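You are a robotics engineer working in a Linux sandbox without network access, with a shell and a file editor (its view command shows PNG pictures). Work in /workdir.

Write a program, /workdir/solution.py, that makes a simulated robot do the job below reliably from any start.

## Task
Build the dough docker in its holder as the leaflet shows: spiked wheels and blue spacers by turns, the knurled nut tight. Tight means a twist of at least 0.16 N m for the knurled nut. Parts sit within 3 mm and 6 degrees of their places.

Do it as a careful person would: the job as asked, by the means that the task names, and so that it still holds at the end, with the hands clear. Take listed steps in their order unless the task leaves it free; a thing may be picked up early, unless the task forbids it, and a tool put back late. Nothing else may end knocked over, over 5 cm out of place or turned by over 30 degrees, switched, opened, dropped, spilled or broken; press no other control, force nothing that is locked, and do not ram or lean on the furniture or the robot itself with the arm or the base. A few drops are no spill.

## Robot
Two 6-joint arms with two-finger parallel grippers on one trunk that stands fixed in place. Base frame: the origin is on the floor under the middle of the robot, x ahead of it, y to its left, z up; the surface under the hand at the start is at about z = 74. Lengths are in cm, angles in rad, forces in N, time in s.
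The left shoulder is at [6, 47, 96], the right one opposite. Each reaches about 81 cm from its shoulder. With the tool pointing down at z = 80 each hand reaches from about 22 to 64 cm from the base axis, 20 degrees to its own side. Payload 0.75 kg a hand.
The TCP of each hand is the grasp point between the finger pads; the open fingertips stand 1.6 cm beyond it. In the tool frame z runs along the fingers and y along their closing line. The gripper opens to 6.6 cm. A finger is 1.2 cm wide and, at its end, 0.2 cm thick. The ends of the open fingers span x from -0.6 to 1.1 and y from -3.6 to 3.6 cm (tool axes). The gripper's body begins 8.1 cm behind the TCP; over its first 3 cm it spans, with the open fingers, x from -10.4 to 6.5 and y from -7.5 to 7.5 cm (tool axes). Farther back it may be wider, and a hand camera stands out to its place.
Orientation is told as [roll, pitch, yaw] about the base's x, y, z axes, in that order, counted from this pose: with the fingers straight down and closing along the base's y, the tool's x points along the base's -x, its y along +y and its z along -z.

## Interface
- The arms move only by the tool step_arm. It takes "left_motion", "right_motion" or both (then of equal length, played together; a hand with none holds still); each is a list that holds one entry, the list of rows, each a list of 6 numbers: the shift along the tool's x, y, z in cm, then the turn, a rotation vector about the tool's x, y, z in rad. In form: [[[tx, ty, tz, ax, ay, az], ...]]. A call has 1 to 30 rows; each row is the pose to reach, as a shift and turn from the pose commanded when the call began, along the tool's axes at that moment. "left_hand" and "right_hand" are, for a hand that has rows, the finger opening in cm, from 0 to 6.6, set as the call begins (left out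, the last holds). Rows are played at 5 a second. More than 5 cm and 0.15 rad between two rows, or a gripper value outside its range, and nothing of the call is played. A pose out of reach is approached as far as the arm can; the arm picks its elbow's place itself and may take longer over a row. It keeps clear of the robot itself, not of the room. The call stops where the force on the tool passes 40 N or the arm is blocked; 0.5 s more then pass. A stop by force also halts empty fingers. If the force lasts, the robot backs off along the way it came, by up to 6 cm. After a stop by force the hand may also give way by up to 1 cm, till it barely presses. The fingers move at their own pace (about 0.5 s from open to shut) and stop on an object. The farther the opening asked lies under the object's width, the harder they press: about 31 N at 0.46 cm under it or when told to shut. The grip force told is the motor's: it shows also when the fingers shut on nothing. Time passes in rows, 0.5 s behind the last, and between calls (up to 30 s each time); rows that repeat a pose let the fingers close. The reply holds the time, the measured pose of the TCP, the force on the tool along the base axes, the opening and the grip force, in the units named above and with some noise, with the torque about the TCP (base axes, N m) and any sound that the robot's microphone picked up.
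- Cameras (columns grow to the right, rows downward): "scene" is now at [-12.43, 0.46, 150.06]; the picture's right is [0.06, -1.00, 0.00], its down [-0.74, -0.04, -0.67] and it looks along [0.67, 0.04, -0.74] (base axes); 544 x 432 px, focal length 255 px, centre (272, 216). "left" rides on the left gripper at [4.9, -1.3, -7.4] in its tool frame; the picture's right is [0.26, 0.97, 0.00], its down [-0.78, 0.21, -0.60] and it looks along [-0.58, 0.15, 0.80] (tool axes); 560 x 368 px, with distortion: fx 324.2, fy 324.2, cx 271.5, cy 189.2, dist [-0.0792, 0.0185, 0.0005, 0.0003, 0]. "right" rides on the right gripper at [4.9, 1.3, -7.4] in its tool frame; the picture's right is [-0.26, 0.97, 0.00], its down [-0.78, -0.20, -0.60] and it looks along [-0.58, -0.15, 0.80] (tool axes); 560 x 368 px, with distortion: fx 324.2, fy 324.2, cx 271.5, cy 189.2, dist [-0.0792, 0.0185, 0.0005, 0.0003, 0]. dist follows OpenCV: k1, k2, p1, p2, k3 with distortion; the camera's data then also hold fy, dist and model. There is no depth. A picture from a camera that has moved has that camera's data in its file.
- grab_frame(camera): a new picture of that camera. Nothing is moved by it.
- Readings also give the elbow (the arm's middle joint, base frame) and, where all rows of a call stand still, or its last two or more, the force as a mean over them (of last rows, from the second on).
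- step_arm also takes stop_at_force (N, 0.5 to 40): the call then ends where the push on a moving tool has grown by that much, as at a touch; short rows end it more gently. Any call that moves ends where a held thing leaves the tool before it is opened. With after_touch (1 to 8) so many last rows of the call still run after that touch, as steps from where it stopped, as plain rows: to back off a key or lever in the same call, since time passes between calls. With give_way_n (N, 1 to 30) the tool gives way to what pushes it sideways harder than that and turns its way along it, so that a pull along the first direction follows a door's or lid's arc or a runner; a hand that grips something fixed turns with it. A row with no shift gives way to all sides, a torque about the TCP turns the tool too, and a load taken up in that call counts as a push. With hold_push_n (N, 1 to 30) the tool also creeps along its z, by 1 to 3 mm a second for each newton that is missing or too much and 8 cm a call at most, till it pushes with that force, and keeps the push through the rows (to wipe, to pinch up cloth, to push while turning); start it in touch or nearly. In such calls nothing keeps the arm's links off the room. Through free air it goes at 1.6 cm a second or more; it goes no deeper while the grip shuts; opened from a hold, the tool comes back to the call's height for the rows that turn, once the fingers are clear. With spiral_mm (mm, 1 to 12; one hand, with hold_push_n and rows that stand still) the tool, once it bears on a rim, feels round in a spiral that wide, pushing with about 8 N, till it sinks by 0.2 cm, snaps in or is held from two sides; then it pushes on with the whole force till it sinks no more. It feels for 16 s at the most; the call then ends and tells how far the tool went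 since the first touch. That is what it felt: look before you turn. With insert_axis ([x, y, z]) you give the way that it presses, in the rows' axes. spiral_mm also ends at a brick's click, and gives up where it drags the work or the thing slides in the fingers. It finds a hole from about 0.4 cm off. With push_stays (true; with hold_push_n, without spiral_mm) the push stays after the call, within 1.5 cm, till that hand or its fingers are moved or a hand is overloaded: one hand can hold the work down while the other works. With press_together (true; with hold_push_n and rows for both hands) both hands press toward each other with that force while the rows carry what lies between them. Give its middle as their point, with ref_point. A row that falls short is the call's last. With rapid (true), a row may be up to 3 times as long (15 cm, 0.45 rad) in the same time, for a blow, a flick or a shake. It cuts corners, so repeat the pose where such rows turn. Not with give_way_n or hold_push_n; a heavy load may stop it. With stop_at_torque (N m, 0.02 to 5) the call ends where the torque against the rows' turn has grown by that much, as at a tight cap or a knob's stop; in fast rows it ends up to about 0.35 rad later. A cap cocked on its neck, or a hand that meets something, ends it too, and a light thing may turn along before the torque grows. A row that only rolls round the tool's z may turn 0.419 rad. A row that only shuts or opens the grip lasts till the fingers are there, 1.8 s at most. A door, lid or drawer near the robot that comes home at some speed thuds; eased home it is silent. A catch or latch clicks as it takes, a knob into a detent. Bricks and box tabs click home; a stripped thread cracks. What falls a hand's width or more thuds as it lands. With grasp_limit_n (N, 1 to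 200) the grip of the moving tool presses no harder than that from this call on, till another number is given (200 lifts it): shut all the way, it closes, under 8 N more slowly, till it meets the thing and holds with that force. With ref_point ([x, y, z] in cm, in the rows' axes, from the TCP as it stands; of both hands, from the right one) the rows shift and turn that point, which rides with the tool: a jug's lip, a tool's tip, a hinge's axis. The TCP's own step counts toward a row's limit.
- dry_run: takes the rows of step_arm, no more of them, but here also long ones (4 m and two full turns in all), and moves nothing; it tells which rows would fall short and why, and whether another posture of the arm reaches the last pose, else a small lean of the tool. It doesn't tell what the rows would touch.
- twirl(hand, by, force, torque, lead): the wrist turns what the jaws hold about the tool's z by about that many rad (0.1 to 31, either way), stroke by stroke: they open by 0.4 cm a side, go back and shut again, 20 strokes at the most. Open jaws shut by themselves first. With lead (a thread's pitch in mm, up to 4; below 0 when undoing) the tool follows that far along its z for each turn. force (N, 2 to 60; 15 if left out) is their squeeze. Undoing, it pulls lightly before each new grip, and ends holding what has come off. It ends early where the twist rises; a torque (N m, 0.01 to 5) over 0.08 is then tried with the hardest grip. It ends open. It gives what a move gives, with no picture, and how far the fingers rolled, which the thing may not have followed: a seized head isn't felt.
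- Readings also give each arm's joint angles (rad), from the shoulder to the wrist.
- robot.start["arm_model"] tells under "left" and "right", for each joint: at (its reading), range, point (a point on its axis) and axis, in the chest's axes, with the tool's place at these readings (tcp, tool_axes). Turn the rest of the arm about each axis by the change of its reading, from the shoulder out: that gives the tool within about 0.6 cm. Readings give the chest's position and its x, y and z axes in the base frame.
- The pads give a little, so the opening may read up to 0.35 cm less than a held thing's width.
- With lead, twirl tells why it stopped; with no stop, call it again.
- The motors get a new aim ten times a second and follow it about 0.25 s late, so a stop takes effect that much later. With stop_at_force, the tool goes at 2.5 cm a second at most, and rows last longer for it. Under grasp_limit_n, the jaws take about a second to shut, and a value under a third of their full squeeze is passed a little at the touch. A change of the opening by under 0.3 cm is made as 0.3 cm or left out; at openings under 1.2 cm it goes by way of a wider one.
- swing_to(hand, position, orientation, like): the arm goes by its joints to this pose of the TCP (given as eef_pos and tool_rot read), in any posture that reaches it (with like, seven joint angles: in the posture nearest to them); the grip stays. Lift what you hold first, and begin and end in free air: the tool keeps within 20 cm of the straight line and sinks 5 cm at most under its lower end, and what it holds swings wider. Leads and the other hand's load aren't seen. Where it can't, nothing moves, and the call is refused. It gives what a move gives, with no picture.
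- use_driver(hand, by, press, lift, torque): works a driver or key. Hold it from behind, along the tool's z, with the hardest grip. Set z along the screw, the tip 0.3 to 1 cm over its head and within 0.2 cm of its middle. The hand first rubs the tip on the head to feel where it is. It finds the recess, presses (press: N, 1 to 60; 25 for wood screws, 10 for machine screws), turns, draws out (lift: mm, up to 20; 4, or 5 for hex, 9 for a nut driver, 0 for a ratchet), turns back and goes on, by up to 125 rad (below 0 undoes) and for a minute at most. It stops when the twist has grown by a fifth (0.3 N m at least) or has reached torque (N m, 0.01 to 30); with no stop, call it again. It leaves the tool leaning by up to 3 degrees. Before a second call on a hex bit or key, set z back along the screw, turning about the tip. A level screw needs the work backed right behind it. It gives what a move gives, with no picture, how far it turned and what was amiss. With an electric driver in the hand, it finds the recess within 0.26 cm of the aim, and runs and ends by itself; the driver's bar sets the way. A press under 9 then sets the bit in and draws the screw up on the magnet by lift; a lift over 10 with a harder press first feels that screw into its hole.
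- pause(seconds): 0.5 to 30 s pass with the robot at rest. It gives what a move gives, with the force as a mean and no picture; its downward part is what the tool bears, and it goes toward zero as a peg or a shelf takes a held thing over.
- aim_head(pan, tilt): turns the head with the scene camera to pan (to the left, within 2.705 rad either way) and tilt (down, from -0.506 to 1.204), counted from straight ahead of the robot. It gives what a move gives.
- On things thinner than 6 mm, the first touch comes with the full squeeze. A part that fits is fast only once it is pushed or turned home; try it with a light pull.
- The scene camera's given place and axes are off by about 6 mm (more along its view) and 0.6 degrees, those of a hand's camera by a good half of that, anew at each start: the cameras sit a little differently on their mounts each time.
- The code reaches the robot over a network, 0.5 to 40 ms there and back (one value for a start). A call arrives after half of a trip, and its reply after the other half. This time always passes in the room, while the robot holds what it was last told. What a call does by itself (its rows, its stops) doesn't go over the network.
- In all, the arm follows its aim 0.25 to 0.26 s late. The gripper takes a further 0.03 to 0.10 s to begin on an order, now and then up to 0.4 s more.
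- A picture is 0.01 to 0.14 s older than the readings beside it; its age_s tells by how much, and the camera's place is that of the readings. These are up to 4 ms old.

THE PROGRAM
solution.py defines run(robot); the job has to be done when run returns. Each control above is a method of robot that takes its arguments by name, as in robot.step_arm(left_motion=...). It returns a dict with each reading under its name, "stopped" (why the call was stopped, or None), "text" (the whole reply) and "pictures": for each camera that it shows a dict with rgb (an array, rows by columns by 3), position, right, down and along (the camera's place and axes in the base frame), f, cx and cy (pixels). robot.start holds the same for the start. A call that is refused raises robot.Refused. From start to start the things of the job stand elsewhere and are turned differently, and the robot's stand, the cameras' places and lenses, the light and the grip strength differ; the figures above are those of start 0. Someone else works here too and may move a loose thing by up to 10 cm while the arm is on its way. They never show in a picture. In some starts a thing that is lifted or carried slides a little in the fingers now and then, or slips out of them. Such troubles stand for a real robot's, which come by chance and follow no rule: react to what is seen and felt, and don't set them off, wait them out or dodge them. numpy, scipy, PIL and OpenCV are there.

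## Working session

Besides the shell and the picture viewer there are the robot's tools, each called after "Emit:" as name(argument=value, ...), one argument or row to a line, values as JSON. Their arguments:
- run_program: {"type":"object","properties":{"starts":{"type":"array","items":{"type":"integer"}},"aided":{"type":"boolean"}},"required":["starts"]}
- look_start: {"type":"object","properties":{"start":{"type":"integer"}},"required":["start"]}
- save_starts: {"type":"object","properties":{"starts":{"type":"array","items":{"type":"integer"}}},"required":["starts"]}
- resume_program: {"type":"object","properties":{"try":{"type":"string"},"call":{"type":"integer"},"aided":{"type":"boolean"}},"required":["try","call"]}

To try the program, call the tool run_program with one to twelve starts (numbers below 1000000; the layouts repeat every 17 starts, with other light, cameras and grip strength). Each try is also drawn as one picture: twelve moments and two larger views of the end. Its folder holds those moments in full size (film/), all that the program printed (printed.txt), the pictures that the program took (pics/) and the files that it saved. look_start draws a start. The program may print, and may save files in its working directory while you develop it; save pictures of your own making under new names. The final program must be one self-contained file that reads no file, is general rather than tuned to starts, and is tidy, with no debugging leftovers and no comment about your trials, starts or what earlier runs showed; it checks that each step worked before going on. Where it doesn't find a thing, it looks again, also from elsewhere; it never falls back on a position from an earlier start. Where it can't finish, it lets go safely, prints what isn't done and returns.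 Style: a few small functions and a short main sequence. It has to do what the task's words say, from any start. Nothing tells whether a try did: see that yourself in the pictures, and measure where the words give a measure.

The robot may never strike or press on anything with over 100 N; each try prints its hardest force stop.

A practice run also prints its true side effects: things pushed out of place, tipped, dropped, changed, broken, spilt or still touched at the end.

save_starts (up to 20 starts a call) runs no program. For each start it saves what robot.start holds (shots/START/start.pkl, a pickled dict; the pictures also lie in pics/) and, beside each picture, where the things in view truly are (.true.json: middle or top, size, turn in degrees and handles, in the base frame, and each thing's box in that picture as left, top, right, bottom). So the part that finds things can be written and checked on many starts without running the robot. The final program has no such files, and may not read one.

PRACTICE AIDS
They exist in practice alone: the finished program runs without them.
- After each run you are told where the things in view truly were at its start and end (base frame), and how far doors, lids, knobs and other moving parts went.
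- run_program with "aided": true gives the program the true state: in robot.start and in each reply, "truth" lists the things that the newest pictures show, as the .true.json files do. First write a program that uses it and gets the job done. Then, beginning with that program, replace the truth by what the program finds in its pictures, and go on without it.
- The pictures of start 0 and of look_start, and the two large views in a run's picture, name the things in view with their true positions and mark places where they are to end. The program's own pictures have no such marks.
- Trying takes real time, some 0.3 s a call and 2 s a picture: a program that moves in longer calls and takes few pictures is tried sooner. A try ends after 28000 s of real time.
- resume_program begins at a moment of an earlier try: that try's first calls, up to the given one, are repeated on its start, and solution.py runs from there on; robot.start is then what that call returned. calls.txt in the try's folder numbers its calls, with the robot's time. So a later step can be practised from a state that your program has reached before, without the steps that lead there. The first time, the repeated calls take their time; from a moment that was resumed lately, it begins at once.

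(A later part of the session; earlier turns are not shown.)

```bash
cd /workdir; cat src/e_maps.py src/f_bench.py
```

```text
# ---------------------------------------------------------------- the table from above

CELL, CORNER = 0.25, np.array([12.0, -62.0])
GRID = np.moveaxis(np.mgrid[:300, :496], 0, 2) * CELL + CORNER


def cell(point):
    return tuple(np.clip(np.round((np.asarray(point)[..., :2] - CORNER) / CELL).astype(int),
                         0, np.array(GRID.shape[:2]) - 1).T)


def disc(radius):
    size = 2 * int(radius / CELL) + 1
    return cv2.getStructuringElement(cv2.MORPH_ELLIPSE, (size, size))


class Overhead:
    """A view laid out just over the table, as shares of the colours that things have."""

    def __init__(self, view):
        pixels = view.project(np.dstack([GRID, np.full(GRID.shape[:2], TABLE + 1)]))
        self.seen = sample(1 - view.hidden, pixels) > 0
        light, green, blue = cv2.split(sample(view.colour, pixels))
        smooth = cv2.blur(green, (9, 9)) - 0.3 * cv2.blur(abs(blue), (9, 9))
        self.colours = np.zeros((5, *light.shape), np.float32)
        self.table = self.light = np.zeros_like(self.seen)
        if self.seen.sum() < 100:
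            return
        table = self.seen & (smooth >= np.percentile(smooth[self.seen], 75))
        other = np.clip((np.median(green[table]) - green - 0.025) / 0.05, 0, 1)
        blue = blue - np.median(blue[table])
        around = cv2.medianBlur(np.clip(light * 40, 0, 255).astype(np.uint8), 41) / 40
        self.colours[BLUE] = np.clip((blue - 0.15) / 0.2, 0, 1)
        self.colours[WOOD] = np.clip((-blue - 0.3) / 0.2, 0, 1)
        grey = other * (1 - self.colours[BLUE]) * (1 - self.colours[WOOD])
        self.colours[DARK] = other * np.clip((np.percentile(light[table], 90) + 0.1 - light) / 0.2, 0, 1)
        self.colours[STEEL] = grey * np.clip((light - around + 0.5) / 0.3, 0, 1)
        self.colours[CREAM] = grey * np.clip((light - around) / 0.15, 0, 1)
        self.table = self.seen & (other < 0.5) & (self.colours[BLUE] < 0.5)
        self.light = self.seen & ~self.table & (light > np.median(light[table]) - 0.1)

    def matches(self, kind, least):
        """The places where the kind's patches show, and not around them: (score, pose), best first."""
        reach = int(max(norm(patch[:, :2], axis=1).max() for patch in sum(kind.patches.values(), [])) / CELL) + 8
        coarse = 2 if reach > 30 else 1
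        shrink = lambda image: cv2.blur(np.float32(image), (coarse, coarse))[::coarse, ::coarse]
        images = {colour: shrink(self.colours[colour] * self.seen) for colour in kind.patches}
        scores = np.zeros((len(kind.turns), *shrink(self.seen).shape), np.float32)
        for score, yaw in zip(scores, kind.turns):
            for colour, patches in kind.patches.items():
                shape = np.zeros((2 * reach + 1,) * 2, np.uint8)
                for patch in patches:
                    corners = apply(turn(z=yaw), patch)[:, 1::-1] / CELL + reach
                    cv2.fillConvexPoly(shape, cv2.convexHull(np.int32(corners * 16)), 1, shift=4)
                around = cv2.dilate(shape, disc(1.3)) - cv2.dilate(shape, disc(0.3))
                kernel = shrink(shape) / shrink(shape).sum() - shrink(around) / shrink(around).sum()
                score += cv2.filter2D(images[colour], -1, kernel, borderType=cv2.BORDER_CONSTANT) / len(images)
        best = scores.max(0)
        peaks = np.argwhere((best > least) & (best == cv2.dilate(best, disc(max(kind.radius, 1.5)))))
        found = [(best[i, j], upright([*GRID[i * coarse, j * coarse], TABLE], kind.turns[scores[:, i, j].argmax()]))
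                 for i, j in peaks]
        return sorted(found, key=lambda match: -match[0])

    def share(self, pose, inner, outer):
        """How much of a band round a place is seen to be bare table."""
        distance = norm(GRID - pose[:2, 3], axis=2)
        return self.table[(distance >= inner) & (distance < outer)].mean()


# ---------------------------------------------------------------- the bench and what lies on it

# A way to do something: the poses that an arm goes through, and the width of what it grips.
Option = namedtuple("Option", "cost arm poses width", defaults=(None,))
YAWS = np.radians(range(0, 360, 15))
ROBOT_BASE = Obstacle(shift(-33, 0, 0), (50, 70), 0, 84.0)
ON_TABLE = np.array([1, 1, 0.05, 0.005, 0.005, 0.2])


def footprint(thing):
    """What a thing that lies or stands on the table keeps a hand away from."""
    if thing.kind is HOLDER:
        return [Obstacle(thing.pose, (12.5, 5), 0, TABLE + 1),
                Obstacle(thing.pose @ SOCKET, (0, 0), RING_RADIUS, TABLE + RING_TOP),
                Obstacle(thing.pose @ shift(7.2), (1.25, 2.2), 0, TABLE + 10.9)]
    if thing.kind.radius:
        return [Obstacle(thing.pose, (0, 0), thing.kind.radius, TABLE + thing.kind.thickness)]
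    boxes = [(solid.corners.min(0), solid.corners.max(0)) for solid in thing.kind.solids]
    return [Obstacle(thing.pose @ shift(*(low + high) / 2), (high - low)[:2] / 2, 0, TABLE + high[2])
            for low, high in boxes]


def gap(obstacle, points):
    """How far points lie beside an obstacle."""
    flat = (points[..., :2] - obstacle.pose[:2, 3]) @ obstacle.pose[:2, :2]
    beyond = abs(flat) - obstacle.half
    return norm(np.maximum(beyond, 0), axis=-1) + np.minimum(beyond.max(-1), 0) - obstacle.radius


def overlaps(thing, others, margin=0.0):
    """Whether a thing's outline comes within a margin of any of the others."""
    corners = apply(thing.pose, np.vstack([solid.corners for solid in thing.kind.solids]))
    return any(gap(obstacle, corners).min() < margin for other in others for obstacle in footprint(other))


def likeness(joints, postures, falloff):
    """A cost for being near any of some postures."""
    return sum(3 * np.exp(-falloff * norm(joints - posture)) for posture in postures)


def wide(width):
    """The opening with which to come at a thing."""
    return min(OPEN, width + 1.8)


class Bench:
    """Both arms, what is known of the table, and how to get about over it."""

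    def __init__(self, robot):
        self.robot = robot
        self.state = np.zeros(27)  # the errors of both arms, then the holder's x, y and yaw
        self.doubt = np.diag(np.r_[([0.02] * 3 + [0.05] * 3 + [0.3] * 3 + [0.004] * 3) * 2, 5, 5, 0.3] ** 2)
        self.left, self.right = Arm(robot, "left", self.state[:12]), Arm(robot, "right", self.state[12:24])
        self.arms = [self.left, self.right]
        self.holder = None
        self.things = []
        self.built = []
        self.bare = np.zeros(GRID.shape[:2], bool)
        self.seen = np.zeros(GRID.shape[:2], bool)
        self.room = 50 - GRID[..., 0]  # how far each place is from the leaflet
        self.shunned = []  # postures in which the present step went wrong
        self.chance = np.random.default_rng(0)

    @property
    def seat(self):
        return self.holder.pose @ SEAT

    def free_arms(self, point):
        """The arms that hold nothing, the nearest to a point first."""
        return sorted((arm for arm in self.arms if not arm.held), key=lambda arm: norm(arm.shoulder - point))

    def loose(self):
        """How many things of each name should be lying on the table."""
        return (Counter(kind.name for kind in ORDER[len(self.built):])
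                - Counter(arm.held.kind.name for arm in self.arms if arm.held))

    def lying(self, kind):
        return [thing for thing in self.things if thing.kind.name == kind.name]

    def frame_is_out(self):
        """Whether the frame is known to lie on the table or to be in a hand."""
        return bool(self.lying(FRAME)) or any(arm.held and arm.held.kind is FRAME for arm in self.arms)

    def inside(self, points):
        """How far points lie within the table top, as far as it has been seen."""
        top = np.zeros(self.bare.shape, np.uint8)
        cv2.fillConvexPoly(top, cv2.convexHull(cv2.findNonZero(cv2.erode(np.uint8(self.bare), disc(1)))), 1)
        return cv2.distanceTransform(top, cv2.DIST_L2, 5)[cell(points)] * CELL

    def other(self, arm):
        return self.right if arm is self.left else self.left

    def obstacles(self, but=()):
        """All that stands in a hand's way but the given things; the holder's fork and the handle in it always do."""
        obstacles = [ROBOT_BASE] + [part for thing in self.things if thing not in but for part in footprint(thing)]
        if self.holder:
            plate, socket, fork = footprint(self.holder)
            if not self.frame_is_out():
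                socket = socket._replace(radius=WHEEL.radius, top=self.seat[2, 3])
                obstacles.append(Obstacle(self.holder.pose @ shift(4), (7, 0), 1.3, TABLE + 11.4))
            obstacles += [fork] + [plate, socket] * (self.holder not in but)
        return obstacles

    def clearance(self, balls, obstacles, others):
        """The least gap between some balls and the obstacles, the leaflet or the other arm's balls."""
        centres, radii = balls[:, :3], balls[:, 3]
        height = centres[:, 2] - TABLE
        beside = np.array([gap(obstacle, centres) for obstacle in obstacles] + [self.room[cell(centres)] + 0.25 * height])
        above = centres[:, 2] - np.array([obstacle.top for obstacle in obstacles] + [TABLE + 27])[:, None]
        gaps = np.hypot(np.maximum(beside, 0), np.maximum(above, 0)) + np.minimum(np.maximum(beside, above), 0)
        apart = norm(centres[:, None] - others[:, :3], axis=2) - others[:, 3]
        return (np.minimum(gaps.min(0), apart.min(1)) - radii).min()

    def choose(self, options, but=()):
        """The cheapest option whose poses are all in reach and clear once an empty other hand is parked, or None."""
        obstacles, ranked = self.obstacles(but), []
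        for option in options:
            arm = option.arm
            if all(arm.reaches(pose) for pose in option.poses):
                path = [arm.joints_for(pose) for pose in option.poses]
                strain = np.maximum(0, 3 - np.minimum(path - LOWEST, HIGHEST - np.array(path)) / SPARE).max(0).sum()
                effort = 0.3 * abs(path[0] - arm.joints).max() + 0.3 * strain + likeness(path[0], self.shunned, 2)
                ranked.append((option.cost + effort, option, path))
        best, least = None, np.inf
        for cost, option, path in sorted(ranked, key=lambda entry: entry[0]):
            if cost < least:
                balls = np.vstack([option.arm.balls(joints, option.width and wide(option.width)) for joints in path])
                other = self.other(option.arm)
                others = other.balls(other.joints if other.held else other.joints_for(other.rest), bare=other.held in but)
                room = self.clearance(balls, obstacles, others)
                cost += 2 * max(0, 1.2 - room)
                if room > 0 and cost < least:
                    best, least = option._replace(cost=cost), cost
        return best

    def route(self, arm, goal):
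        """Joint angles that lead to a pose without touching anything, by a detour if need be."""
        obstacles = self.obstacles() + [Obstacle(np.eye(4), (200, 200), 0, TABLE)]
        start, end, rest = arm.joints, arm.joints_for(goal), arm.joints_for(arm.rest)
        others = self.other(arm).balls(self.other(arm).joints)
        at_ends = min(self.clearance(arm.balls(joints), obstacles, others) for joints in (start, end))
        lifts = [np.array([0, -lift, 0, 0, 0, 0]) for lift in (0.12, 0.25, 0.4, 0.6)]
        back = arm.joints_for(arm.pose @ shift(z=-8))
        asides = self.chance.normal(0, 0.3, (40, 6))
        detours = ([[]] + [stops for lift in lifts for stops in ([(start + end) / 2 + lift], [start + lift, end + lift])]
                   + [[back, end + lift] for lift in lifts] + [[start + lift, rest, end + lift] for lift in lifts]
                   + [[(start + end) / 2 + aside] for aside in asides])
        tried = []
        for stops in detours:
            path = arm.path(np.clip([start, *stops, end], LOWEST, HIGHEST))
            path = arm.path([start, *map(arm.steadied, path[1:-1]), path[-1]])
            checked = path[1:] + [(one + two) / 2 for one, two in zip(path, path[1:])]
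            tried.append((self.clearance(np.vstack([arm.balls(joints) for joints in checked]), obstacles, others), path[1:]))
            if tried[-1][0] >= min(2.5, at_ends - 0.3):
                break
        room, path = max(tried, key=lambda entry: entry[0])
        if room < min(0.7, at_ends - 0.5):
            raise Unfinished(f"no free way for the {arm.side} arm")
        return path

    def travel(self, arm, goal, opening=None):
        """Takes a hand through free air to a pose, first parking the other if it is empty."""
        if goal is not arm.rest and not self.other(arm).held:
            self.park(self.other(arm))
        for _ in range(3):
            if arm.follow(self.route(arm, goal), opening):
                return
        raise Unfinished(f"the {arm.side} arm was stopped on its way")

    def park(self, arm):
        if arm.miss(arm.rest) > 5:
            self.travel(arm, arm.rest)

    def look(self, arm):
        """A picture by a hand's camera, with the fingers marked as hiding what is behind them."""
        view = arm.look()
        view.hide(finger_solids(arm.opening), arm.pose)
        return view

    def work(self):
        """The solids of the holder and of what stands in it."""
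        stack = [Solid(lathed((2.8, COLLAR), (2.8, 0)))] * (len(self.built) > 1)
        return HOLDER.solids + placed(SEAT, FRAME.solids + stack) * bool(self.built)

    def find_holder(self, view, spread):
        """The holder's pose by its plate; what stands on the plate tells which way round it is."""
        solids, fits = self.work(), []
        starts = [pose @ turn(z=yaw) @ shift(along) for _, pose in Overhead(view).matches(HOLDER, 0.3)[:2]
                  for yaw in (0, np.pi) for along in (0, -1.2, 1.2)]
        for start in starts + ([self.holder.pose] if self.holder else []):
            fit = view.fit(solids, start, spread, (14, 10, 7, 5, 3, 2))
            rest = view.fit([Solid(PLATE)] + solids[1:], fit.pose, [0.03] * 3 + [0.001] * 3, (2,))
            fits.append(fit._replace(support=(fit.support + rest.support) / 2))
        return best_of(fits)

    def hide_known(self, view):
        """Marks what the robot, the holder and the work in it hide in a view."""
        view.hide([Solid(block((15, 17.5), (y, y + 10), (TABLE + 3, 83.5))) for y in range(-70, 70, 10)], np.eye(4))
        view.hide(self.work(), self.holder.pose)

    def note(self, view):
        """Enters the loose things that a view shows, and drops those that have left their place."""
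        self.hide_known(view)
        overhead, found = Overhead(view), [self.holder]
        for group in [LYING_FRAMES] * ("frame" in self.loose()) + [[WHEEL], [SPACER], [NUT]]:
            matches = [(score, Thing(kind, pose)) for kind in group for score, pose in overhead.matches(kind, 0.35)[:9]]
            for score, thing in sorted(matches, key=lambda match: -match[0]):
                kind, pose = thing.kind, thing.pose
                if self.room[cell(pose[:3, 3])] < 1 or overlaps(thing, found, -0.3):
                    continue
                fit = view.fit(kind.solids, pose, ON_TABLE, (5, 3, 2))
                if fit.support > (0.7 if kind.radius else 0.55):
                    found.append(Thing(kind, fit.pose))
                elif score > 0.6 and (not kind.radius or overhead.share(pose, kind.radius + 0.8, kind.radius + 1.4) > 0.9):
                    found.append(thing)
        self.things = found[1:] + [
            old for old in self.things
            if not overlaps(old, [new for new in found if new.kind.name == old.kind.name], 0.5 if old.kind.radius else 50)
            and overhead.share(old.pose, 0, (old.kind.radius or 4) + 1) < 0.97]
        self.bare[overhead.seen] = overhead.table[overhead.seen]
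        self.seen |= cv2.erode(np.uint8(overhead.seen), disc(2)) > 0

    def viewpoints(self, arm, point, distance, slant=0.0):
        """Poses from which the camera sees a point in front of the fingers, best at some slant."""
        sight = arm.mount[:3, 3] + distance * np.array([-np.sin(0.43), 0, np.cos(0.43)])
        poses = [(abs(abs(lean - 0.43) - slant), tool(point, yaw, lean) @ shift(*-sight))
                 for yaw in YAWS for lean in (-0.45, -0.2, 0.1, 0.4, 0.7, 0.95)]
        return [Option(cost, arm, [pose]) for cost, pose in poses if (pose @ arm.mount)[0, 3] > 23]

    def look_at(self, point, distance, slant=0.0):
        """Looks at a point with the free hand that is best placed for it, if any is."""
        option = self.choose([one for arm in self.free_arms(point) for one in self.viewpoints(arm, point, distance, slant)])
        if option:
            self.travel(option.arm, option.poses[0], OPEN)
        return option and self.look(option.arm)

    def learn(self, predict, seen, noise):
        """Kalman update of the state by a pose seen in a camera's axes; refuses a wild one."""
        state = self.state.copy()
        for _ in range(3):
            expected = predict(state)
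            slopes = np.array([step_between(expected, predict(state + 1e-5 * unit)) for unit in np.eye(27)]).T / 1e-5
            miss = step_between(expected, seen) + slopes @ (state - self.state)
            weight = inverse(slopes @ self.doubt @ slopes.T + noise)
            gain = self.doubt @ slopes.T @ weight
            state = self.state + gain @ miss
        if miss @ weight @ miss > 40:
            return False
        self.state[:] = state
        self.doubt -= gain @ slopes @ self.doubt
        return True

    def errors_in(self, state, arm):
        return state[:12] if arm is self.left else state[12:24]

    def learn_mount(self, arm):
        """Finds how the camera sits on its mount, from the outline of the fingers."""
        view = arm.look()
        fits = [view.fit(finger_solids(arm.opening), arm.pose @ shift(*offset), [0.4] * 3 + [0.008] * 3, (24, 16, 10, 6, 3, 2))
                for offset in block(*[(-0.3, 0, 0.3)] * 3)]
        fit = best_of(fits)
        return fit.support > 0.85 and self.learn(
            lambda state: inverse(arm.mount @ moved(self.errors_in(state, arm)[6:])), inverse(view.pose) @ fit.pose,
            fit.covariance + np.diag([0.01] * 3 + [0.004] * 3) ** 2)

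    def learn_from_holder(self, arm, view):
        """Learns the arm's errors and the holder's place from a view of the holder."""
        fit = self.find_holder(view, [1.5] * 3 + [0.06] * 3)
        fit = fit.support > 0.6 and view.fit(self.work(), fit.pose, [3] * 3 + [0.1] * 3, (4, 3, 2))
        if not fit or fit.support < 0.7 or np.trace(fit.covariance[:3, :3]) > 0.1:
            return False

        def predict(state):
            camera = arm.camera(arm.joints, self.errors_in(state, arm))
            return inverse(camera) @ upright((*state[24:26], TABLE), state[26])

        seen, noise = inverse(view.pose) @ fit.pose, fit.covariance + np.diag([0.12] * 3 + [0.003] * 3) ** 2
        if not self.learn(predict, seen, noise):
            self.holder_moved(fit.pose)
            if not self.learn(predict, seen, noise):
                return False
        view.pose = arm.camera(arm.joints, arm.errors)
        self.holder = Thing(HOLDER, upright((*self.state[24:26], TABLE), self.state[26]))
        return True

    def holder_moved(self, pose):
        self.holder = Thing(HOLDER, pose)
        self.state[24:] = *pose[:2, 3], heading(pose)
        self.doubt[24:], self.doubt[:, 24:] = 0, 0
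        self.doubt[24:, 24:] = np.diag([5, 5, 0.3]) ** 2
```

```bash
cd /workdir; cat src/g_survey.py src/h_pick.py src/i_holder.py src/j_tip.py
```

```text
# ---------------------------------------------------------------- getting to know the bench

def learn_mounts(bench):
    """Looks at each hand's fingers against the table, from its rest or from further in."""
    for arm in bench.arms:
        for inward in (0, 8, 16):
            bench.travel(arm, shift(y=-inward * arm.sign) @ arm.rest, OPEN)
            if bench.learn_mount(arm):
                break


def head_view(bench):
    for arm in bench.arms:
        bench.park(arm)
    picture = bench.robot.grab_frame(camera="scene")["pictures"]["scene"]
    return View(picture, camera_pose(picture))


def find_leaflet(bench, view):
    """Keeps the hands from the wide light patches in the far half of the table."""
    light = np.uint8(Overhead(view).light & (GRID[..., 0] > 45) & (abs(GRID[..., 1]) < 45))
    light = cv2.morphologyEx(light, cv2.MORPH_OPEN, disc(0.5))
    outlines = cv2.findContours(light, cv2.RETR_EXTERNAL, cv2.CHAIN_APPROX_SIMPLE)[0]
    free = np.ones_like(light)
    for outline in outlines:
        if cv2.contourArea(outline) * CELL ** 2 > 80:
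            cv2.fillConvexPoly(free, cv2.convexHull(outline), 0)
    outside, inside = (cv2.distanceTransform(side, cv2.DIST_L2, 5) * CELL for side in (free, 1 - free))
    bench.room = np.minimum(outside, 50) - inside


def locate_holder(bench):
    """Finds the holder with the head's camera, turning the head if need be; gives that view."""
    for pan, tilt in ((0, 0.9), (0.15, 1.0), (-0.15, 0.8), (0, 0.7)):
        view = head_view(bench)
        fit = bench.find_holder(view, [2, 2, 0.3, 0.01, 0.01, 0.1])
        if fit.support > 0.5:
            bench.holder_moved(upright((*fit.pose[:2, 3], TABLE), heading(fit.pose)))
            return view
        bench.robot.aim_head(pan=pan, tilt=tilt)
    raise Unfinished("the holder is not to be seen")


def calibrate(bench, arm, count):
    """Learns an arm's errors and the holder's place from some views of the holder, in unlike postures."""
    used, failed = [], 0
    while len(used) - failed < count:
        option = bench.choose([one._replace(cost=one.cost + likeness(arm.joints_for(one.poses[0]), used, 1))
                               for one in bench.viewpoints(arm, bench.holder.pose[:3, 3], 33)])
        if option is None or failed == 5:
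            raise Unfinished(f"the {arm.side} camera does not find the holder")
        bench.travel(arm, option.poses[0], OPEN)
        used.append(arm.joints)
        view = bench.look(arm)
        if bench.learn_from_holder(arm, view):
            bench.note(view)
        elif (failed := failed + 1) % 2 == 0:
            locate_holder(bench)


def search(bench):
    """Looks over the table, where it is least seen, till all the loose things are known; tells whether they are."""
    def complete():
        return not bench.loose() - Counter(thing.kind.name for thing in bench.things)

    area = (GRID[..., 0] > 18) & (GRID[..., 0] < 72) & (abs(GRID[..., 1]) < 52) & (bench.room > 1)
    area &= gap(footprint(bench.holder)[0], GRID) > 3
    for distance in (30, 26):
        while not complete():
            unseen = cv2.blur(np.float32(area & ~bench.seen), (61, 61)) * (area & ~bench.seen)
            unseen /= 1 + (GRID[..., 1] / 30) ** 2
            if unseen.max() < 0.02:
                break
            spot = GRID.reshape(-1, 2)[unseen.argmax()]
            view = bench.look_at(np.r_[spot, TABLE], distance)
            if view:
                bench.note(view)
            bench.seen |= norm(GRID - spot, axis=2) < 6
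        bench.seen[:] = False
    return complete()


def survey(bench):
    learn_mounts(bench)
    view = locate_holder(bench)
    find_leaflet(bench, view)
    bench.note(view)
    for arm in bench.arms:
        calibrate(bench, arm, 3)
    search(bench)


# ---------------------------------------------------------------- picking up and putting down

PAD_X, HOVER = 0.3, shift(z=-4.5)
LEANS = (0, 0.2, 0.45, 0.65, -0.3)
FAR_LEANS = (0, 0.3, -0.3, 0.6, -0.6, -0.75, -0.9)


def table_grip(point, yaw, lean, pad_x=PAD_X):
    """The tool pose whose pads lie over a point of the table, with the fingertips just clear of it."""
    height = 0.12 + 0.5 * abs(np.sin(lean)) + 0.55 * np.cos(lean)
    return tool(point + (0, 0, height), yaw, lean) @ shift(-pad_x, 0, -1.1)


def part_grips(thing, ways):
    """The grips on a round part for some (cost, arm, lean); on a wheel each finger lies between two spikes."""
    yaws = heading(thing.pose) + (YAWS[1::2] if thing.kind is WHEEL else YAWS)
    return [Option(cost, arm, [grip @ HOVER, grip], 2 * thing.kind.radius)
            for cost, arm, lean in ways for yaw in yaws for grip in [table_grip(thing.pose[:3, 3], yaw, lean)]]


def withdraw(arm, width):
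    """Lets go and backs out along the fingers."""
    arm.let_go(wide(width))
    arm.slide(arm.pose @ HOVER)


def shut_on(arm, width, **options):
    """Shuts the fingers; unless they meet that width, the hand backs out again."""
    arm.grip(0, **options)
    if not width - 0.55 < arm.opening < width + 0.2:
        withdraw(arm, width)
        raise Unfinished("the fingers did not get hold")


def take(arm, grip, width):
    for short in (2.8, 1.6):
        arm.slide(grip @ shift(z=-short), wide(width))
    arm.land(grip)
    shut_on(arm, width)


def measure(bench, arm, thing):
    """Looks at a thing from close by and gives it as it lies now."""
    view = bench.look(arm)
    bench.note(view)
    near = [(norm(other.pose[:2, 3] - thing.pose[:2, 3]), other) for other in bench.things
            if other.kind.name == thing.kind.name]
    distance, found = min(near, key=lambda entry: entry[0], default=(np.inf, None))
    if distance < 3:
        fit = view.seek(found.kind.solids, found.pose, [0.6, 0.6, 0.4, 0.005, 0.005, 0.1], 1.0, (8, 5, 3, 2))
        if fit.support > (0.65 if found.kind.radius else 0.45):
            found.pose = fit.pose
            return found
        bench.things.remove(found)
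    raise Unfinished(f"the {thing.kind.name} is not where it was")


def easiest(bench, things, grips):
    """Of some things, the one that has the best of all grips(thing), or None."""
    found = [(option.cost, thing) for thing in things if (option := bench.choose(grips(thing), but=[thing]))]
    return min(found, key=lambda entry: entry[0], default=(0, None))[1]


def pick(bench, thing, grips):
    """Takes a thing up by the best of grips(thing), each a pose to look from and one to grip at; gives the arm."""
    for _ in range(3):
        option = thing and bench.choose(grips(thing), but=[thing])
        if option is None:
            break
        arm = option.arm
        bench.travel(arm, option.poses[0], OPEN)
        thing = measure(bench, arm, thing)
        option = bench.choose([one for one in grips(thing) if one.arm is arm and arm.miss(one.poses[0]) < 2.5], [thing])
        if option:
            take(arm, option.poses[1], option.width)
            bench.things.remove(thing)
            pose = inverse(arm.pose) @ thing.pose
            arm.held = Thing(thing.kind, pose) if thing.kind.radius else Thing(FRAME, pose @ thing.kind.lying)
            arm.slide(lifted(arm.pose, 5))
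            return arm
    raise Unfinished("found no way to grip the next thing")


def put_down(bench, arm, toward, avoid=()):
    """Lays what a hand holds on a free spot of the table, well in reach of the arm toward."""
    kind, held = arm.held.kind, arm.held.pose
    spots = GRID[::12, ::12].reshape(-1, 2)
    obstacles = bench.obstacles() + [footprint(thing)[0] for thing in avoid]
    room = np.min([gap(obstacle, spots) for obstacle in obstacles] + [bench.room[cell(spots)] - 4], axis=0)
    free = np.minimum(room, bench.inside(spots)) > (kind.radius or 8) + 3
    costs = 0.3 * np.maximum(norm(spots - toward.shoulder[:2], axis=1) - 52, 0) + 0.05 * norm(spots - arm.pose[:2, 3], axis=1)
    costs += 0.5 * np.maximum(29 - spots[:, 0], 0)
    rests = [np.eye(4)] if kind.radius else [frame.lying for frame in LYING_FRAMES] + [shift(-8, 0, -FOOT)]
    poses = [(cost, upright((*spot, TABLE), yaw) @ rest @ inverse(held))
             for cost, spot in zip(costs[free], spots[free]) for yaw in YAWS[::2] for rest in rests]
    option = bench.choose([Option(cost, arm, [lifted(pose, 5), lifted(pose, 2)]) for cost, pose in poses if pose[2, 2] < -0.6])
    if option is None:
        raise Unfinished(f"no free spot for the {kind.name}")
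    bench.travel(arm, option.poses[0])
    arm.land(lifted(option.poses[0], -4.9))
    place = arm.pose @ held
    withdraw(arm, arm.opening)
    if kind is FRAME:
        kind = max(LYING_FRAMES, key=lambda frame: (place @ inverse(frame.lying))[2, 2])
        place = place @ inverse(kind.lying)
    bench.things.append(Thing(kind, upright((*place[:2, 3], TABLE), heading(place))))


def move_part(bench, things, toward=None, avoid=()):
    """Carries one of some round parts to a better spot, with whichever hand can."""
    def grips(thing):
        return part_grips(thing, [(abs(lean), arm, lean) for arm in bench.arms if not arm.held for lean in FAR_LEANS])

    arm = pick(bench, easiest(bench, things, grips), grips)
    put_down(bench, arm, toward or arm, avoid)


# ---------------------------------------------------------------- bringing the holder in reach

# The tool's poses, in the frame's axes, for holding the axle's top with the closing line along the handle.
# They lean such that the hand's camera sees the frame's foot.
TOP_GRIPS = [tool((0, 0, -2.3), yaw, 0.2) @ shift(-PAD_X, 0, -0.3) for yaw in (np.pi / 2, -np.pi / 2)]


def straight_down(arm, point, roll=0.0):
    """The tool pose that points down at a point with the last joint at roll."""
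    way = point - arm.shoulder
    pose = tool(point, np.arctan2(way[1], way[0]) + np.pi)
    return pose @ turn(z=roll - arm.joints_for(pose)[5])


def top_grips(bench, arm, seat, spare=1.0):
    """The grips by which an arm can set the frame on a seat, with the back of the hand clear of the leaflet."""
    return [grip for grip in TOP_GRIPS if bench.room[cell(apply(seat @ grip, HAND_BALLS[6, :3]))] > -2
            and arm.reaches(seat @ grip, spare) and arm.reaches(lifted(seat @ grip, 5), spare)]


def suits(bench, taker, holder, spare):
    """Whether, with the holder there, one arm can set the frame in and either arm can turn the nut."""
    seat = holder @ SEAT
    return top_grips(bench, taker, seat, spare) and any(
        arm.reaches(straight_down(arm, seat[:3, 3] + (0, 0, 1.8)), spare) for arm in bench.arms)


def trail(holder, way, length):
    """The holder on its way when it is pulled by its ring: it swings round as a trailer of some length does."""
    count, poses = int(norm(way) / 2) + 1, [holder @ SOCKET]
    for _ in range(count):
        front = poses[-1][:3, 3] + way / count
        tail = apply(poses[-1], (length, 0, 0)) - front
        poses.append(upright(front, np.arctan2(tail[1], tail[0])))
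    return [Thing(HOLDER, pose @ inverse(SOCKET)) for pose in poses[1:]]


def plan_pull(bench, taker):
    """The least troublesome pull that makes the holder suit: its way, its sweep, and the things in that."""
    plans, socket = [], (bench.holder.pose @ SOCKET)[:3, 3]
    for way in block(range(-30, 11, 2), range(-24, 25, 2), [0]):
        trails = [trail(bench.holder.pose, way, length) for length in (16, 40)]
        if all(suits(bench, taker, holders[-1].pose, 1.8) for holders in trails):
            sweep = sum(trails, [])
            corners = np.vstack([apply(holder.pose, PLATE) for holder in sweep])
            margin = min(bench.room[cell(corners)].min(), bench.inside(corners).min(), gap(ROBOT_BASE, corners).min() - 3)
            blockers = [thing for thing in bench.things if overlaps(thing, sweep, 0.7)]
            shoulders = np.array([arm.shoulder[:2] for arm in bench.arms if norm(socket + way - arm.shoulder) < 69])
            relays = sum(norm(shoulders - thing.pose[:2, 3], axis=1).min() > 66 for thing in bench.things if thing.kind.radius)
            cost = norm(way) + 5 * relays + sum(6 if thing.kind.radius else 40 for thing in blockers) + 20 * max(0, 2 - margin)
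            plans.append((cost, way, sweep, blockers))
    if not plans:
        raise Unfinished("the holder cannot be brought in reach")
    return min(plans, key=lambda plan: plan[0])[1:]


def ring_grips(bench, way):
    """Ways to take the holder by its ring and pull it, best along the closing line."""
    point = (bench.holder.pose @ SOCKET)[:3, 3] + (0, 0, 1.3)
    grips = [(abs(lean) + 2 * abs(np.cos(yaw - np.arctan2(way[1], way[0]))), table_grip(point, yaw, lean))
             for yaw in YAWS for lean in FAR_LEANS]
    return [Option(cost, arm, [grip @ shift(z=-9), grip, shift(*way) @ grip], 2 * RING_RADIUS)
            for cost, grip in grips for arm in bench.free_arms(point)]


def pull(bench, way):
    """Pulls the holder some way by its ring, taking some weight off it, and finds it again."""
    option = bench.choose(ring_grips(bench, way), but=[bench.holder])
    if option is None:
        raise Unfinished("no way to grip the holder")
    arm, (hover, grip, _) = option.arm, option.poses
    bench.travel(arm, hover, OPEN)
    fit = bench.look(arm).seek(HOLDER.solids, bench.holder.pose, [0.6, 0.6, 0.4, 0.01, 0.01, 0.03], 1.0)
    if fit.support < 0.55:
        raise Unfinished("the holder is not where it was")
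    grip = shift(*(fit.pose @ SOCKET - bench.holder.pose @ SOCKET)[:3, 3]) @ grip
    take(arm, grip, option.width)
    start, gone, lead = lifted(arm.pose, 2), 0 * way, 2 * way / norm(way)
    for _ in range(3):
        poses = line(shift(*gone) @ start, shift(*way + lead) @ start, 0.7)
        free = arm.follow([arm.joints_for(pose) for pose in poses], free=False)
        gone = (arm.pose - start)[:3, 3] * (1, 1, 0)
        if not free or norm(way - gone) < 1:
            break
        lead += (way - gone) / max(1, norm(way - gone) / 2)
    arm.slide(shift(*gone) @ lifted(start, -2), free=False)
    withdraw(arm, option.width)
    bench.holder_moved(trail(bench.holder.pose, gone, 20)[-1].pose)
    calibrate(bench, arm, 1)


def bring_holder(bench, taker):
    """Pulls the holder to where the arms can do their work, first clearing its way."""
    for _ in range(12):
        if suits(bench, taker, bench.holder.pose, 1.25):
            return
        way, sweep, blockers = plan_pull(bench, taker)
        if any(thing.kind.radius for thing in blockers):
            move_part(bench, [thing for thing in blockers if thing.kind.radius], avoid=sweep)
        else:
            pull(bench, way / np.ceil(norm(way) / 10))
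    raise Unfinished("the holder did not come in reach")


# ---------------------------------------------------------------- finding the axle's tip

def beside(arm, pose, tip):
    """Two poses, turned as a given one, in which the camera sees the tip on either side of the fingers."""
    seen = apply(inverse(pose), tip)
    return [arm.eased(pose @ shift(*seen - (x, y * arm.sign, 5.6)), tip) for x, y in ((1.5, 4.7), (0.5, -4.6))]


def tip_rays(view, guess, reach):
    """Where a view shows an even grey disc with edges along the thread's outline: (score, way from the camera)."""
    colour = view.colour * np.float32((1, 4, 1))
    slope = (cv2.Sobel(colour, -1, 1, 0) + 1j * cv2.Sobel(colour, -1, 0, 1)) / 8
    power = (abs(slope) ** 2).sum(2)
    grain = (slope ** 2).sum(2) / (power + 0.012 ** 2)
    layers = np.float32(np.dstack([grain.real, grain.imag, power / (power + 0.012 ** 2), view.colour[..., 2]]))
    steps = np.linspace(-reach, reach, 171)
    points = guess + block(steps, steps, [0])
    pixels = view.project(points)

    def around(pattern):
        return sample(layers, pixels[:, None] + view.project(pattern) - view.project(guess))

    face = around(guess + np.r_[ring(0.17, 0, 12), ring(0.08, 0, 6)]).mean(1)
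    score = -0.45 * face[:, 2] - np.maximum(abs(face[:, 3]) - 0.2, 0)
    for corners in (lathed((0.39, -1.3), (0.39, -0.1), (0.29, 0)), ring(0.29, 0)):
        outline, _, normals = view.outline(guess + corners)
        upper = outline[:, 2] > guess[2] - 1.29
        found = around(outline[upper])
        score += ((found[..., 0] - 1j * found[..., 1]) * (normals[upper] @ (1, 1j)) ** 2).real.mean(1) / 2
    score = np.float32(score * (sample(view.hidden, pixels[None])[0] == 0)).reshape(171, 171)
    peaks = np.flatnonzero((score > 0.15) & (score == cv2.dilate(score, np.ones((15, 15)))))
    return [(score.flat[peak], points[peak] - view.pose[:3, 3]) for peak in peaks]


def find_tip(views, guess, reach):
    """The point near a guess where the rays of two views best meet on the axle's end, and their score."""
    cameras, best = np.array([view.pose[:3, 3] for view in views]), (guess, 0.0)
    for pair in product(*[tip_rays(view, guess, reach) for view in views]):
        scores, rays = map(np.array, zip(*pair))
        lengths = np.linalg.lstsq(rays.T * (1, -1), cameras[1] - cameras[0], rcond=None)[0]
        ends = cameras + lengths[:, None] * rays
        score = scores.mean() - 0.4 * norm(ends[0] - ends[1]) ** 2 - 0.5 * ((ends[:, 2].mean() - guess[2]) / reach) ** 2
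        if score > best[1]:
            best = ends.mean(0), score
    return best


def sight_tip(bench, arm, poses, guess, reach=2.0):
    """Looks at the tip from two poses beside it; gives its place and the last view."""
    bench.travel(arm, poses[0])
    views = [bench.look(arm)]
    arm.slide(poses[1], pitch=3)
    views.append(bench.look(arm))
    tip, score = find_tip(views, guess, reach)
    if score < 0.3:
        raise Unfinished("the axle's tip is not where it should be")
    return tip, views[1]
```

```bash
cd /workdir; cat src/k_frame.py src/l_thread.py src/m_nut.py src/n_main.py
```

```text
# ---------------------------------------------------------------- the frame

HANDLE_WIDTH, AXLE_WIDTH = 2.6, 1.0


def handle_grips(thing, arm):
    """Ways to take the lying frame by the near end of its handle."""
    frame = thing.pose @ thing.kind.lying
    point = np.r_[apply(frame, (9.9, 0, HANDLE_Z))[:2], thing.pose[2, 3]]
    grips = [(abs(lean) + flip, table_grip(point, heading(frame) + flip * np.pi, lean))
             for lean in (-0.7, -0.5, -0.25, 0, 0.25, 0.5) for flip in (0, 1)]
    return [Option(cost, arm, [grip @ shift(z=-9), grip], HANDLE_WIDTH) for cost, grip in grips]


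def hold_out(bench, giver, grips):
    """Turns the frame upright where the other hand can take it by one of the grips."""
    taker, options = bench.other(giver), []
    for point in block((34, 41), (-9, 0, 9), (TABLE + 24, TABLE + 29)):
        for yaw in YAWS:
            for tilt in (0, -0.3, 0.3):
                frame = upright(point, yaw) @ turn(x=tilt)
                pose = frame @ inverse(giver.held.pose)
                if giver.reaches(pose) and any(
                        all(taker.reaches(stop, 1.5) for stop in [frame @ grip] + beside(taker, frame @ grip, point))
                        for grip in grips):
                    options.append(Option(10 * abs(tilt), giver, [pose, pose @ HOVER @ HOVER]))
    option = bench.choose(options)
    if option is None:
        raise Unfinished("no place to hand the frame over")
    bench.travel(giver, option.poses[0])


def hand_over(bench, giver):
    """Passes the frame from the hand that has its handle to the other, which takes the top of its axle."""
    taker = bench.other(giver)
    grips = top_grips(bench, taker, bench.seat)
    hold_out(bench, giver, grips)
    frame = giver.pose @ giver.held.pose
    option = bench.choose([Option(0, taker, beside(taker, frame @ grip, frame[:3, 3]) + [frame @ grip], AXLE_WIDTH)
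                           for grip in grips], [giver.held])
    if option is None:
        raise Unfinished("no way to take the frame by its axle")
    tip, _ = sight_tip(bench, taker, option.poses, frame[:3, 3], 3.5)
    error = shift(*tip - frame[:3, 3])
    taker.slide(error @ option.poses[2] @ HOVER)
    take(taker, error @ option.poses[2], AXLE_WIDTH)
    taker.held = Thing(FRAME, inverse(taker.pose) @ error @ frame)
    withdraw(giver, OPEN)
    giver.slide(giver.pose @ HOVER)


def sight_frame(bench, arm):
    """The poses of the frame in the hand and of its seat, from one picture by that hand."""
    view, pinch = arm.look(), arm.pose @ arm.held.pose @ PINCH
    frame = best_of(view.fit(FRAME_FROM_ABOVE, pinch @ turn(x=tilt) @ turn(z=yaw) @ shift(z=drop),
                             [0.08, 0.25, 0.3, 0.05, 0.012, 0.1], (12, 8, 5, 3, 2))
                    for tilt, yaw, drop in block(np.linspace(-0.24, 0.24, 7), np.linspace(-0.3, 0.3, 5), (0, -0.7)))
    view.hide(FRAME.solids, frame.pose @ inverse(PINCH), 2)
    view.hide(finger_solids(arm.opening), arm.pose)
    holder = view.seek(HOLDER.solids, bench.holder.pose, [0.5, 0.5, 0.15, 0.01, 0.01, 0.02], 0.8)
    if frame.support < 0.55 or holder.support < 0.6:
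        raise Unfinished("the frame is not to be seen over the holder")
    socket = apply(holder.pose @ SOCKET, (0, 0, RING_TOP))
    return (inverse(arm.pose) @ frame.pose @ inverse(PINCH),
            upright(socket, heading(holder.pose)) @ shift(z=-RING_TOP) @ inverse(SOCKET) @ SEAT)


def is_seated(bench, arm):
    """Whether the foot of the frame in a hand is seen to be down in the socket."""
    with suppress(Unfinished):
        held, seat = sight_frame(bench, arm)
        foot = apply(inverse(seat) @ arm.pose @ held, (0, 0, FOOT))
        return norm(foot[:2]) < 0.5 and foot[2] < FOOT + 0.75
    return False


def insert(bench, arm):
    """Sets the frame's foot on the socket's rim at a slant, and sweeps it across till it drops in."""
    def at(along, high, slant=0.0, aside=0.0):
        side = np.sign(apply(inverse(seat), arm.shoulder)[0])
        return seat @ shift(side * along, aside, FOOT + high) @ turn(y=side * slant) @ shift(z=-FOOT) @ inverse(held)

    held, seat = arm.held.pose, bench.seat
    nearer = (arm.shoulder - seat[:3, 3]) * (1, 1, 0)
    bench.travel(arm, shift(*5 * nearer / norm(nearer)) @ at(0, 10.5))
    for aside in (0, 0, 0.15, -0.15, 0, 0.25, -0.25):
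        for _ in range(4):
            held, seat = sight_frame(bench, arm)
            if arm.miss(at(3, 5)) < 0.7:
                break
            arm.slide(at(3, 5))
        for high in (3.6, 2.9, 2.3):
            arm.slide(at(-0.45, high, 0.06, aside))
        for along, high, slant, pitch in ((-0.45, 1, 0.06, 0.7), (0.9, 0.7, 0.06, 0.25), (0, 0.1, 0, 0.25)):
            arm.slide(at(along, high, slant, aside), free=False, pitch=pitch)
        if is_seated(bench, arm):
            return
        arm.slide(at(0, 4), free=False)
        arm.slide(at(3, 5))
    raise Unfinished("the frame's foot did not go into the socket")


def set_frame(bench):
    """Takes the frame up by its handle, hands it over, sets it in the holder and sees that it stands there."""
    if bench.frame_is_out():
        holding = next((arm for arm in bench.arms if arm.held), None)
        if holding and holding.held.kind is not FRAME:
            put_down(bench, holding, holding)
            holding = None
        if holding:
            giver = holding if holding.opening > 1.5 * AXLE_WIDTH else bench.other(holding)
        else:
            giver = bench.free_arms(bench.lying(FRAME)[0].pose[:3, 3])[0]
        taker = bench.other(giver)
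        bring_holder(bench, taker)
        if not holding:
            pick(bench, next(iter(bench.lying(FRAME)), None), lambda thing: handle_grips(thing, giver))
        if giver.held:
            hand_over(bench, giver)
        insert(bench, taker)
        withdraw(taker, AXLE_WIDTH)
    tip = bench.seat[:3, 3]
    option = bench.choose([Option(0, arm, beside(arm, tool(tip, yaw, 0.4), tip))
                           for arm in bench.arms for yaw in YAWS])
    if option is None:
        raise Unfinished("no arm reaches the axle")
    sight_tip(bench, option.arm, option.poses, tip)
    bench.built.append(FRAME)


# ---------------------------------------------------------------- wheels and spacers

def over_axle(bench, arm, held):
    """The best way to hold a part level at the axle: two poses beside the tip, then on it and down the axle."""
    tip = bench.seat[:3, 3]
    poses = [upright(tip, yaw) @ inverse(held) for yaw in YAWS]
    return bench.choose([Option(0, arm, beside(arm, pose, tip) + [pose, lifted(pose, -5)]) for pose in poses], [bench.holder])


def fetch(bench, kind):
    """Has a hand hold a part of this kind such that it can put it on the axle; gives that arm."""
    def grips(thing):
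        return part_grips(thing, ways)

    for arm in bench.arms:
        if arm.held:
            return arm
    ways = [(onward.cost + 2 * abs(lean - (0 if kind is NUT else 0.4)), arm, lean) for arm in bench.arms for lean in LEANS
            if (onward := over_axle(bench, arm, inverse(table_grip(np.zeros(3), 0, lean))))]
    if not ways:
        raise Unfinished("no arm reaches the axle")
    if not easiest(bench, bench.lying(kind), grips):
        move_part(bench, bench.lying(kind), min(ways, key=lambda way: way[0])[1])
    return pick(bench, easiest(bench, bench.lying(kind), grips), grips)


def bring_over(bench, arm):
    """Brings the held part just over the tip; gives the pose that sets the part on it."""
    option = over_axle(bench, arm, arm.held.pose)
    if option is None:
        raise Unfinished(f"no way to hold the {arm.held.kind.name} over the axle")
    tip, view = sight_tip(bench, arm, option.poses, bench.seat[:3, 3])
    fit = view.seek(arm.held.kind.solids, arm.pose @ arm.held.pose, [0.3] * 3 + [0.03, 0.03, 0.1], 0.4, (16, 10, 6, 3, 2))
    if fit.support < 0.55:
        raise Unfinished(f"the {arm.held.kind.name} is not to be seen in the hand")
    arm.held.pose = inverse(arm.pose) @ fit.pose
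    goal = shift(*tip - (option.poses[2] @ arm.held.pose)[:3, 3]) @ option.poses[2]
    for height in (1.7, 1.1, 0.6):
        arm.slide(lifted(goal, height), pitch=2.5)
    return goal


def tops_stack(bench, view, kind, height):
    """Whether a view shows blue on top of the stack for a spacer, and a light face for a wheel."""
    pixels = view.project(apply(bench.seat, [ring(radius, height) for radius in (0.7, 1.0, 1.3)]))
    light, _, blue = cv2.split(sample(view.colour, pixels))
    if np.mean(blue > 0.4) > 0.12:
        return kind is SPACER
    return kind is WHEEL and np.median(light[2]) > np.median(view.colour[..., 0]) - 0.2


def thread_part(bench):
    """Guides the next part down the axle, lets it drop the rest of the way, and sees that it lies on top."""
    kind = ORDER[len(bench.built)]
    top = COLLAR + sum(part.thickness for part in bench.built)
    arm = fetch(bench, kind)
    goal = bring_over(bench, arm)
    for depth in (1, 2.5, min(5, -top - 0.5)):
        if arm.sink(lifted(goal, -depth)) > 0.6:
            arm.slide(lifted(goal, 3))
            raise Unfinished(f"the {kind.name} did not slide onto the axle")
    arm.let_go(wide(2 * kind.radius))
    arm.slide(lifted(goal, 4))
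    top += kind.thickness
    views = (bench.look_at(apply(bench.seat, (0, 0, top)), 15 - top, slant) for slant in (0.3, 0.6, 0))
    if not any(view and tops_stack(bench, view, kind, top) for view in views) and search(bench):
        raise Unfinished(f"the {kind.name} is not on the axle")
    bench.built.append(kind)


# ---------------------------------------------------------------- the nut

NUT_WIDTH, STROKE = 2 * NUT.radius, 2.85
NUT_GRIP = shift(z=2.1)  # the TCP over the nut's foot, with the fingertips clear of the top wheel
TIGHT = 0.19  # N m over the twist of the freely running nut


def seat_nut(bench):
    """Feels the nut onto the tip, where it stays without the hand."""
    arm = fetch(bench, NUT)
    goal = bring_over(bench, arm)
    arm.play([arm.aim] * 3, hold_push_n=8, spiral_mm=4, insert_axis=(-arm.aim[2, :3]).tolist())
    if not 0.25 < goal[2, 3] - arm.pose[2, 3] < 1.1:
        arm.slide(lifted(goal, 3))
        raise Unfinished("the nut did not go onto the tip")
    arm.let_go(wide(NUT_WIDTH))
    arm.slide(lifted(arm.pose, 4))
    bench.built.append(NUT)


def sight_nut(bench, arm, guess, reach):
    fit = bench.look(arm).seek(NUT.solids, shift(*guess), [0.4] * 3 + [0.01, 0.01, 0.1], reach, (16, 10, 6, 3, 2))
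    if fit.support < 0.55:
        arm.slide(lifted(arm.pose, 4))
        raise Unfinished("the nut is not to be seen on the axle")
    return fit.pose[:3, 3]


def grip_nut(bench, arm, nut, roll):
    """Turns the open hand to roll, finds the nut between the fingers and grips it; gives its place."""
    arm.roll(roll, wide(NUT_WIDTH))
    nut = sight_nut(bench, arm, nut, 0.5)
    arm.settle(straight_down(arm, nut + NUT_GRIP[:3, 3], roll), 0.2, 3)
    shut_on(arm, NUT_WIDTH, grasp_limit_n=25)
    return nut


def twist_home(arm, running):
    """Twists the gripped nut slowly till the readings show it tight, or it has turned too far for that."""
    twists = []
    for _ in range(24):
        arm.play([arm.aim @ turn(z=0.025)] * 2)
        twists.append(arm.twist - running)
        if sum(twist > TIGHT for twist in twists) >= 3:
            return True
    return False


def straighten(bench, arm, upright_nut):
    """Moves the nut back to where it was while the frame stood upright, for the twist tilts the frame."""
    nut = upright_nut
    for _ in range(4):
        arm.roll(-STROKE, wide(NUT_WIDTH))
        nut = sight_nut(bench, arm, nut, 1.0)
        back = (upright_nut - nut) * (1, 1, 0)
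        if norm(back) < 0.14:
            break
        arm.settle(straight_down(arm, nut + NUT_GRIP[:3, 3], -STROKE), 0.2, 3)
        shut_on(arm, NUT_WIDTH)
        arm.slide(shift(*1.2 * back) @ arm.pose, free=False, pitch=0.2)
        arm.grip(wide(NUT_WIDTH))


def tighten(bench):
    """Screws the nut down stroke by stroke till it is stopped, then twists it tight."""
    nut = bench.seat[:3, 3] + (0, 0, -0.5)
    option = bench.choose([Option(0, arm, [arm.eased(straight_down(arm, nut + (0, 0, height), roll), nut)
                                           for height in (5, 2) for roll in np.linspace(-2.5, 2.5, 9)], NUT_WIDTH)
                           for arm in bench.arms], [bench.holder])
    if option is None:
        raise Unfinished("no arm can turn the nut")
    arm, runs, places = option.arm, [], []
    bench.travel(arm, option.poses[0], wide(NUT_WIDTH))
    nut = sight_nut(bench, arm, nut, 1.0)
    arm.slide(straight_down(arm, nut + NUT_GRIP[:3, 3], -2.5))
    for stroke in range(14):
        nut = grip_nut(bench, arm, nut, -STROKE)
        places.append(nut)
        if arm.roll(STROKE, stop_at_torque=0.15, **({"hold_push_n": 4} if stroke == 0 else {})):
            runs.append(arm.twist)
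        else:
            arm.grip(wide(NUT_WIDTH))
            nut = grip_nut(bench, arm, nut, -1)
            if twist_home(arm, np.median(runs or 0.06)):
                arm.grip(wide(NUT_WIDTH))
                straighten(bench, arm, np.r_[np.median(places, axis=0)[:2], nut[2]])
                withdraw(arm, NUT_WIDTH)
                return
        arm.grip(wide(NUT_WIDTH))
    withdraw(arm, NUT_WIDTH)
    raise Unfinished("the nut did not get tight")


# ---------------------------------------------------------------- the job

def recover(bench, setbacks):
    """Looks over the bench again; after every second setback a held part is laid down, to be gripped anew."""
    bench.shunned += [arm.joints for arm in bench.arms if arm.miss(arm.rest) > 5]
    if bench.holder:
        bench.note(locate_holder(bench))
        calibrate(bench, bench.free_arms(bench.holder.pose[:3, 3])[0], 1)
        for arm in bench.arms:
            if arm.held and arm.opening > 1.5 * AXLE_WIDTH and setbacks % 2 == 0:
                put_down(bench, arm, arm)
        search(bench)


def attempt(bench, step):
    for setbacks in range(7):
        try:
            if setbacks:
                recover(bench, setbacks)
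            step(bench)
            bench.shunned = []
            return
        except (Unfinished, bench.robot.Refused) as trouble:
            print("Setback:", trouble)
    raise Unfinished


def clear_hands(bench):
    for arm in bench.arms:
        with suppress(Unfinished, bench.robot.Refused):
            if arm.held:
                put_down(bench, arm, arm)
        with suppress(Unfinished, bench.robot.Refused):
            bench.park(arm)


STEPS = [("find the things", survey), ("set the frame in the holder", set_frame),
         *[(f"put on {kind.name} {number // 2 + 1}", thread_part) for number, kind in enumerate(STACK)],
         ("put on the nut", seat_nut), ("tighten the nut", tighten)]


def run(robot):
    bench = Bench(robot)
    for number, (_, step) in enumerate(STEPS):
        try:
            attempt(bench, step)
        except Unfinished:
            print("Not done:", "; ".join(name for name, _ in STEPS[number:]))
            break
    else:
        print("The dough docker is built and its nut is tight.")
    clear_hands(bench)
```

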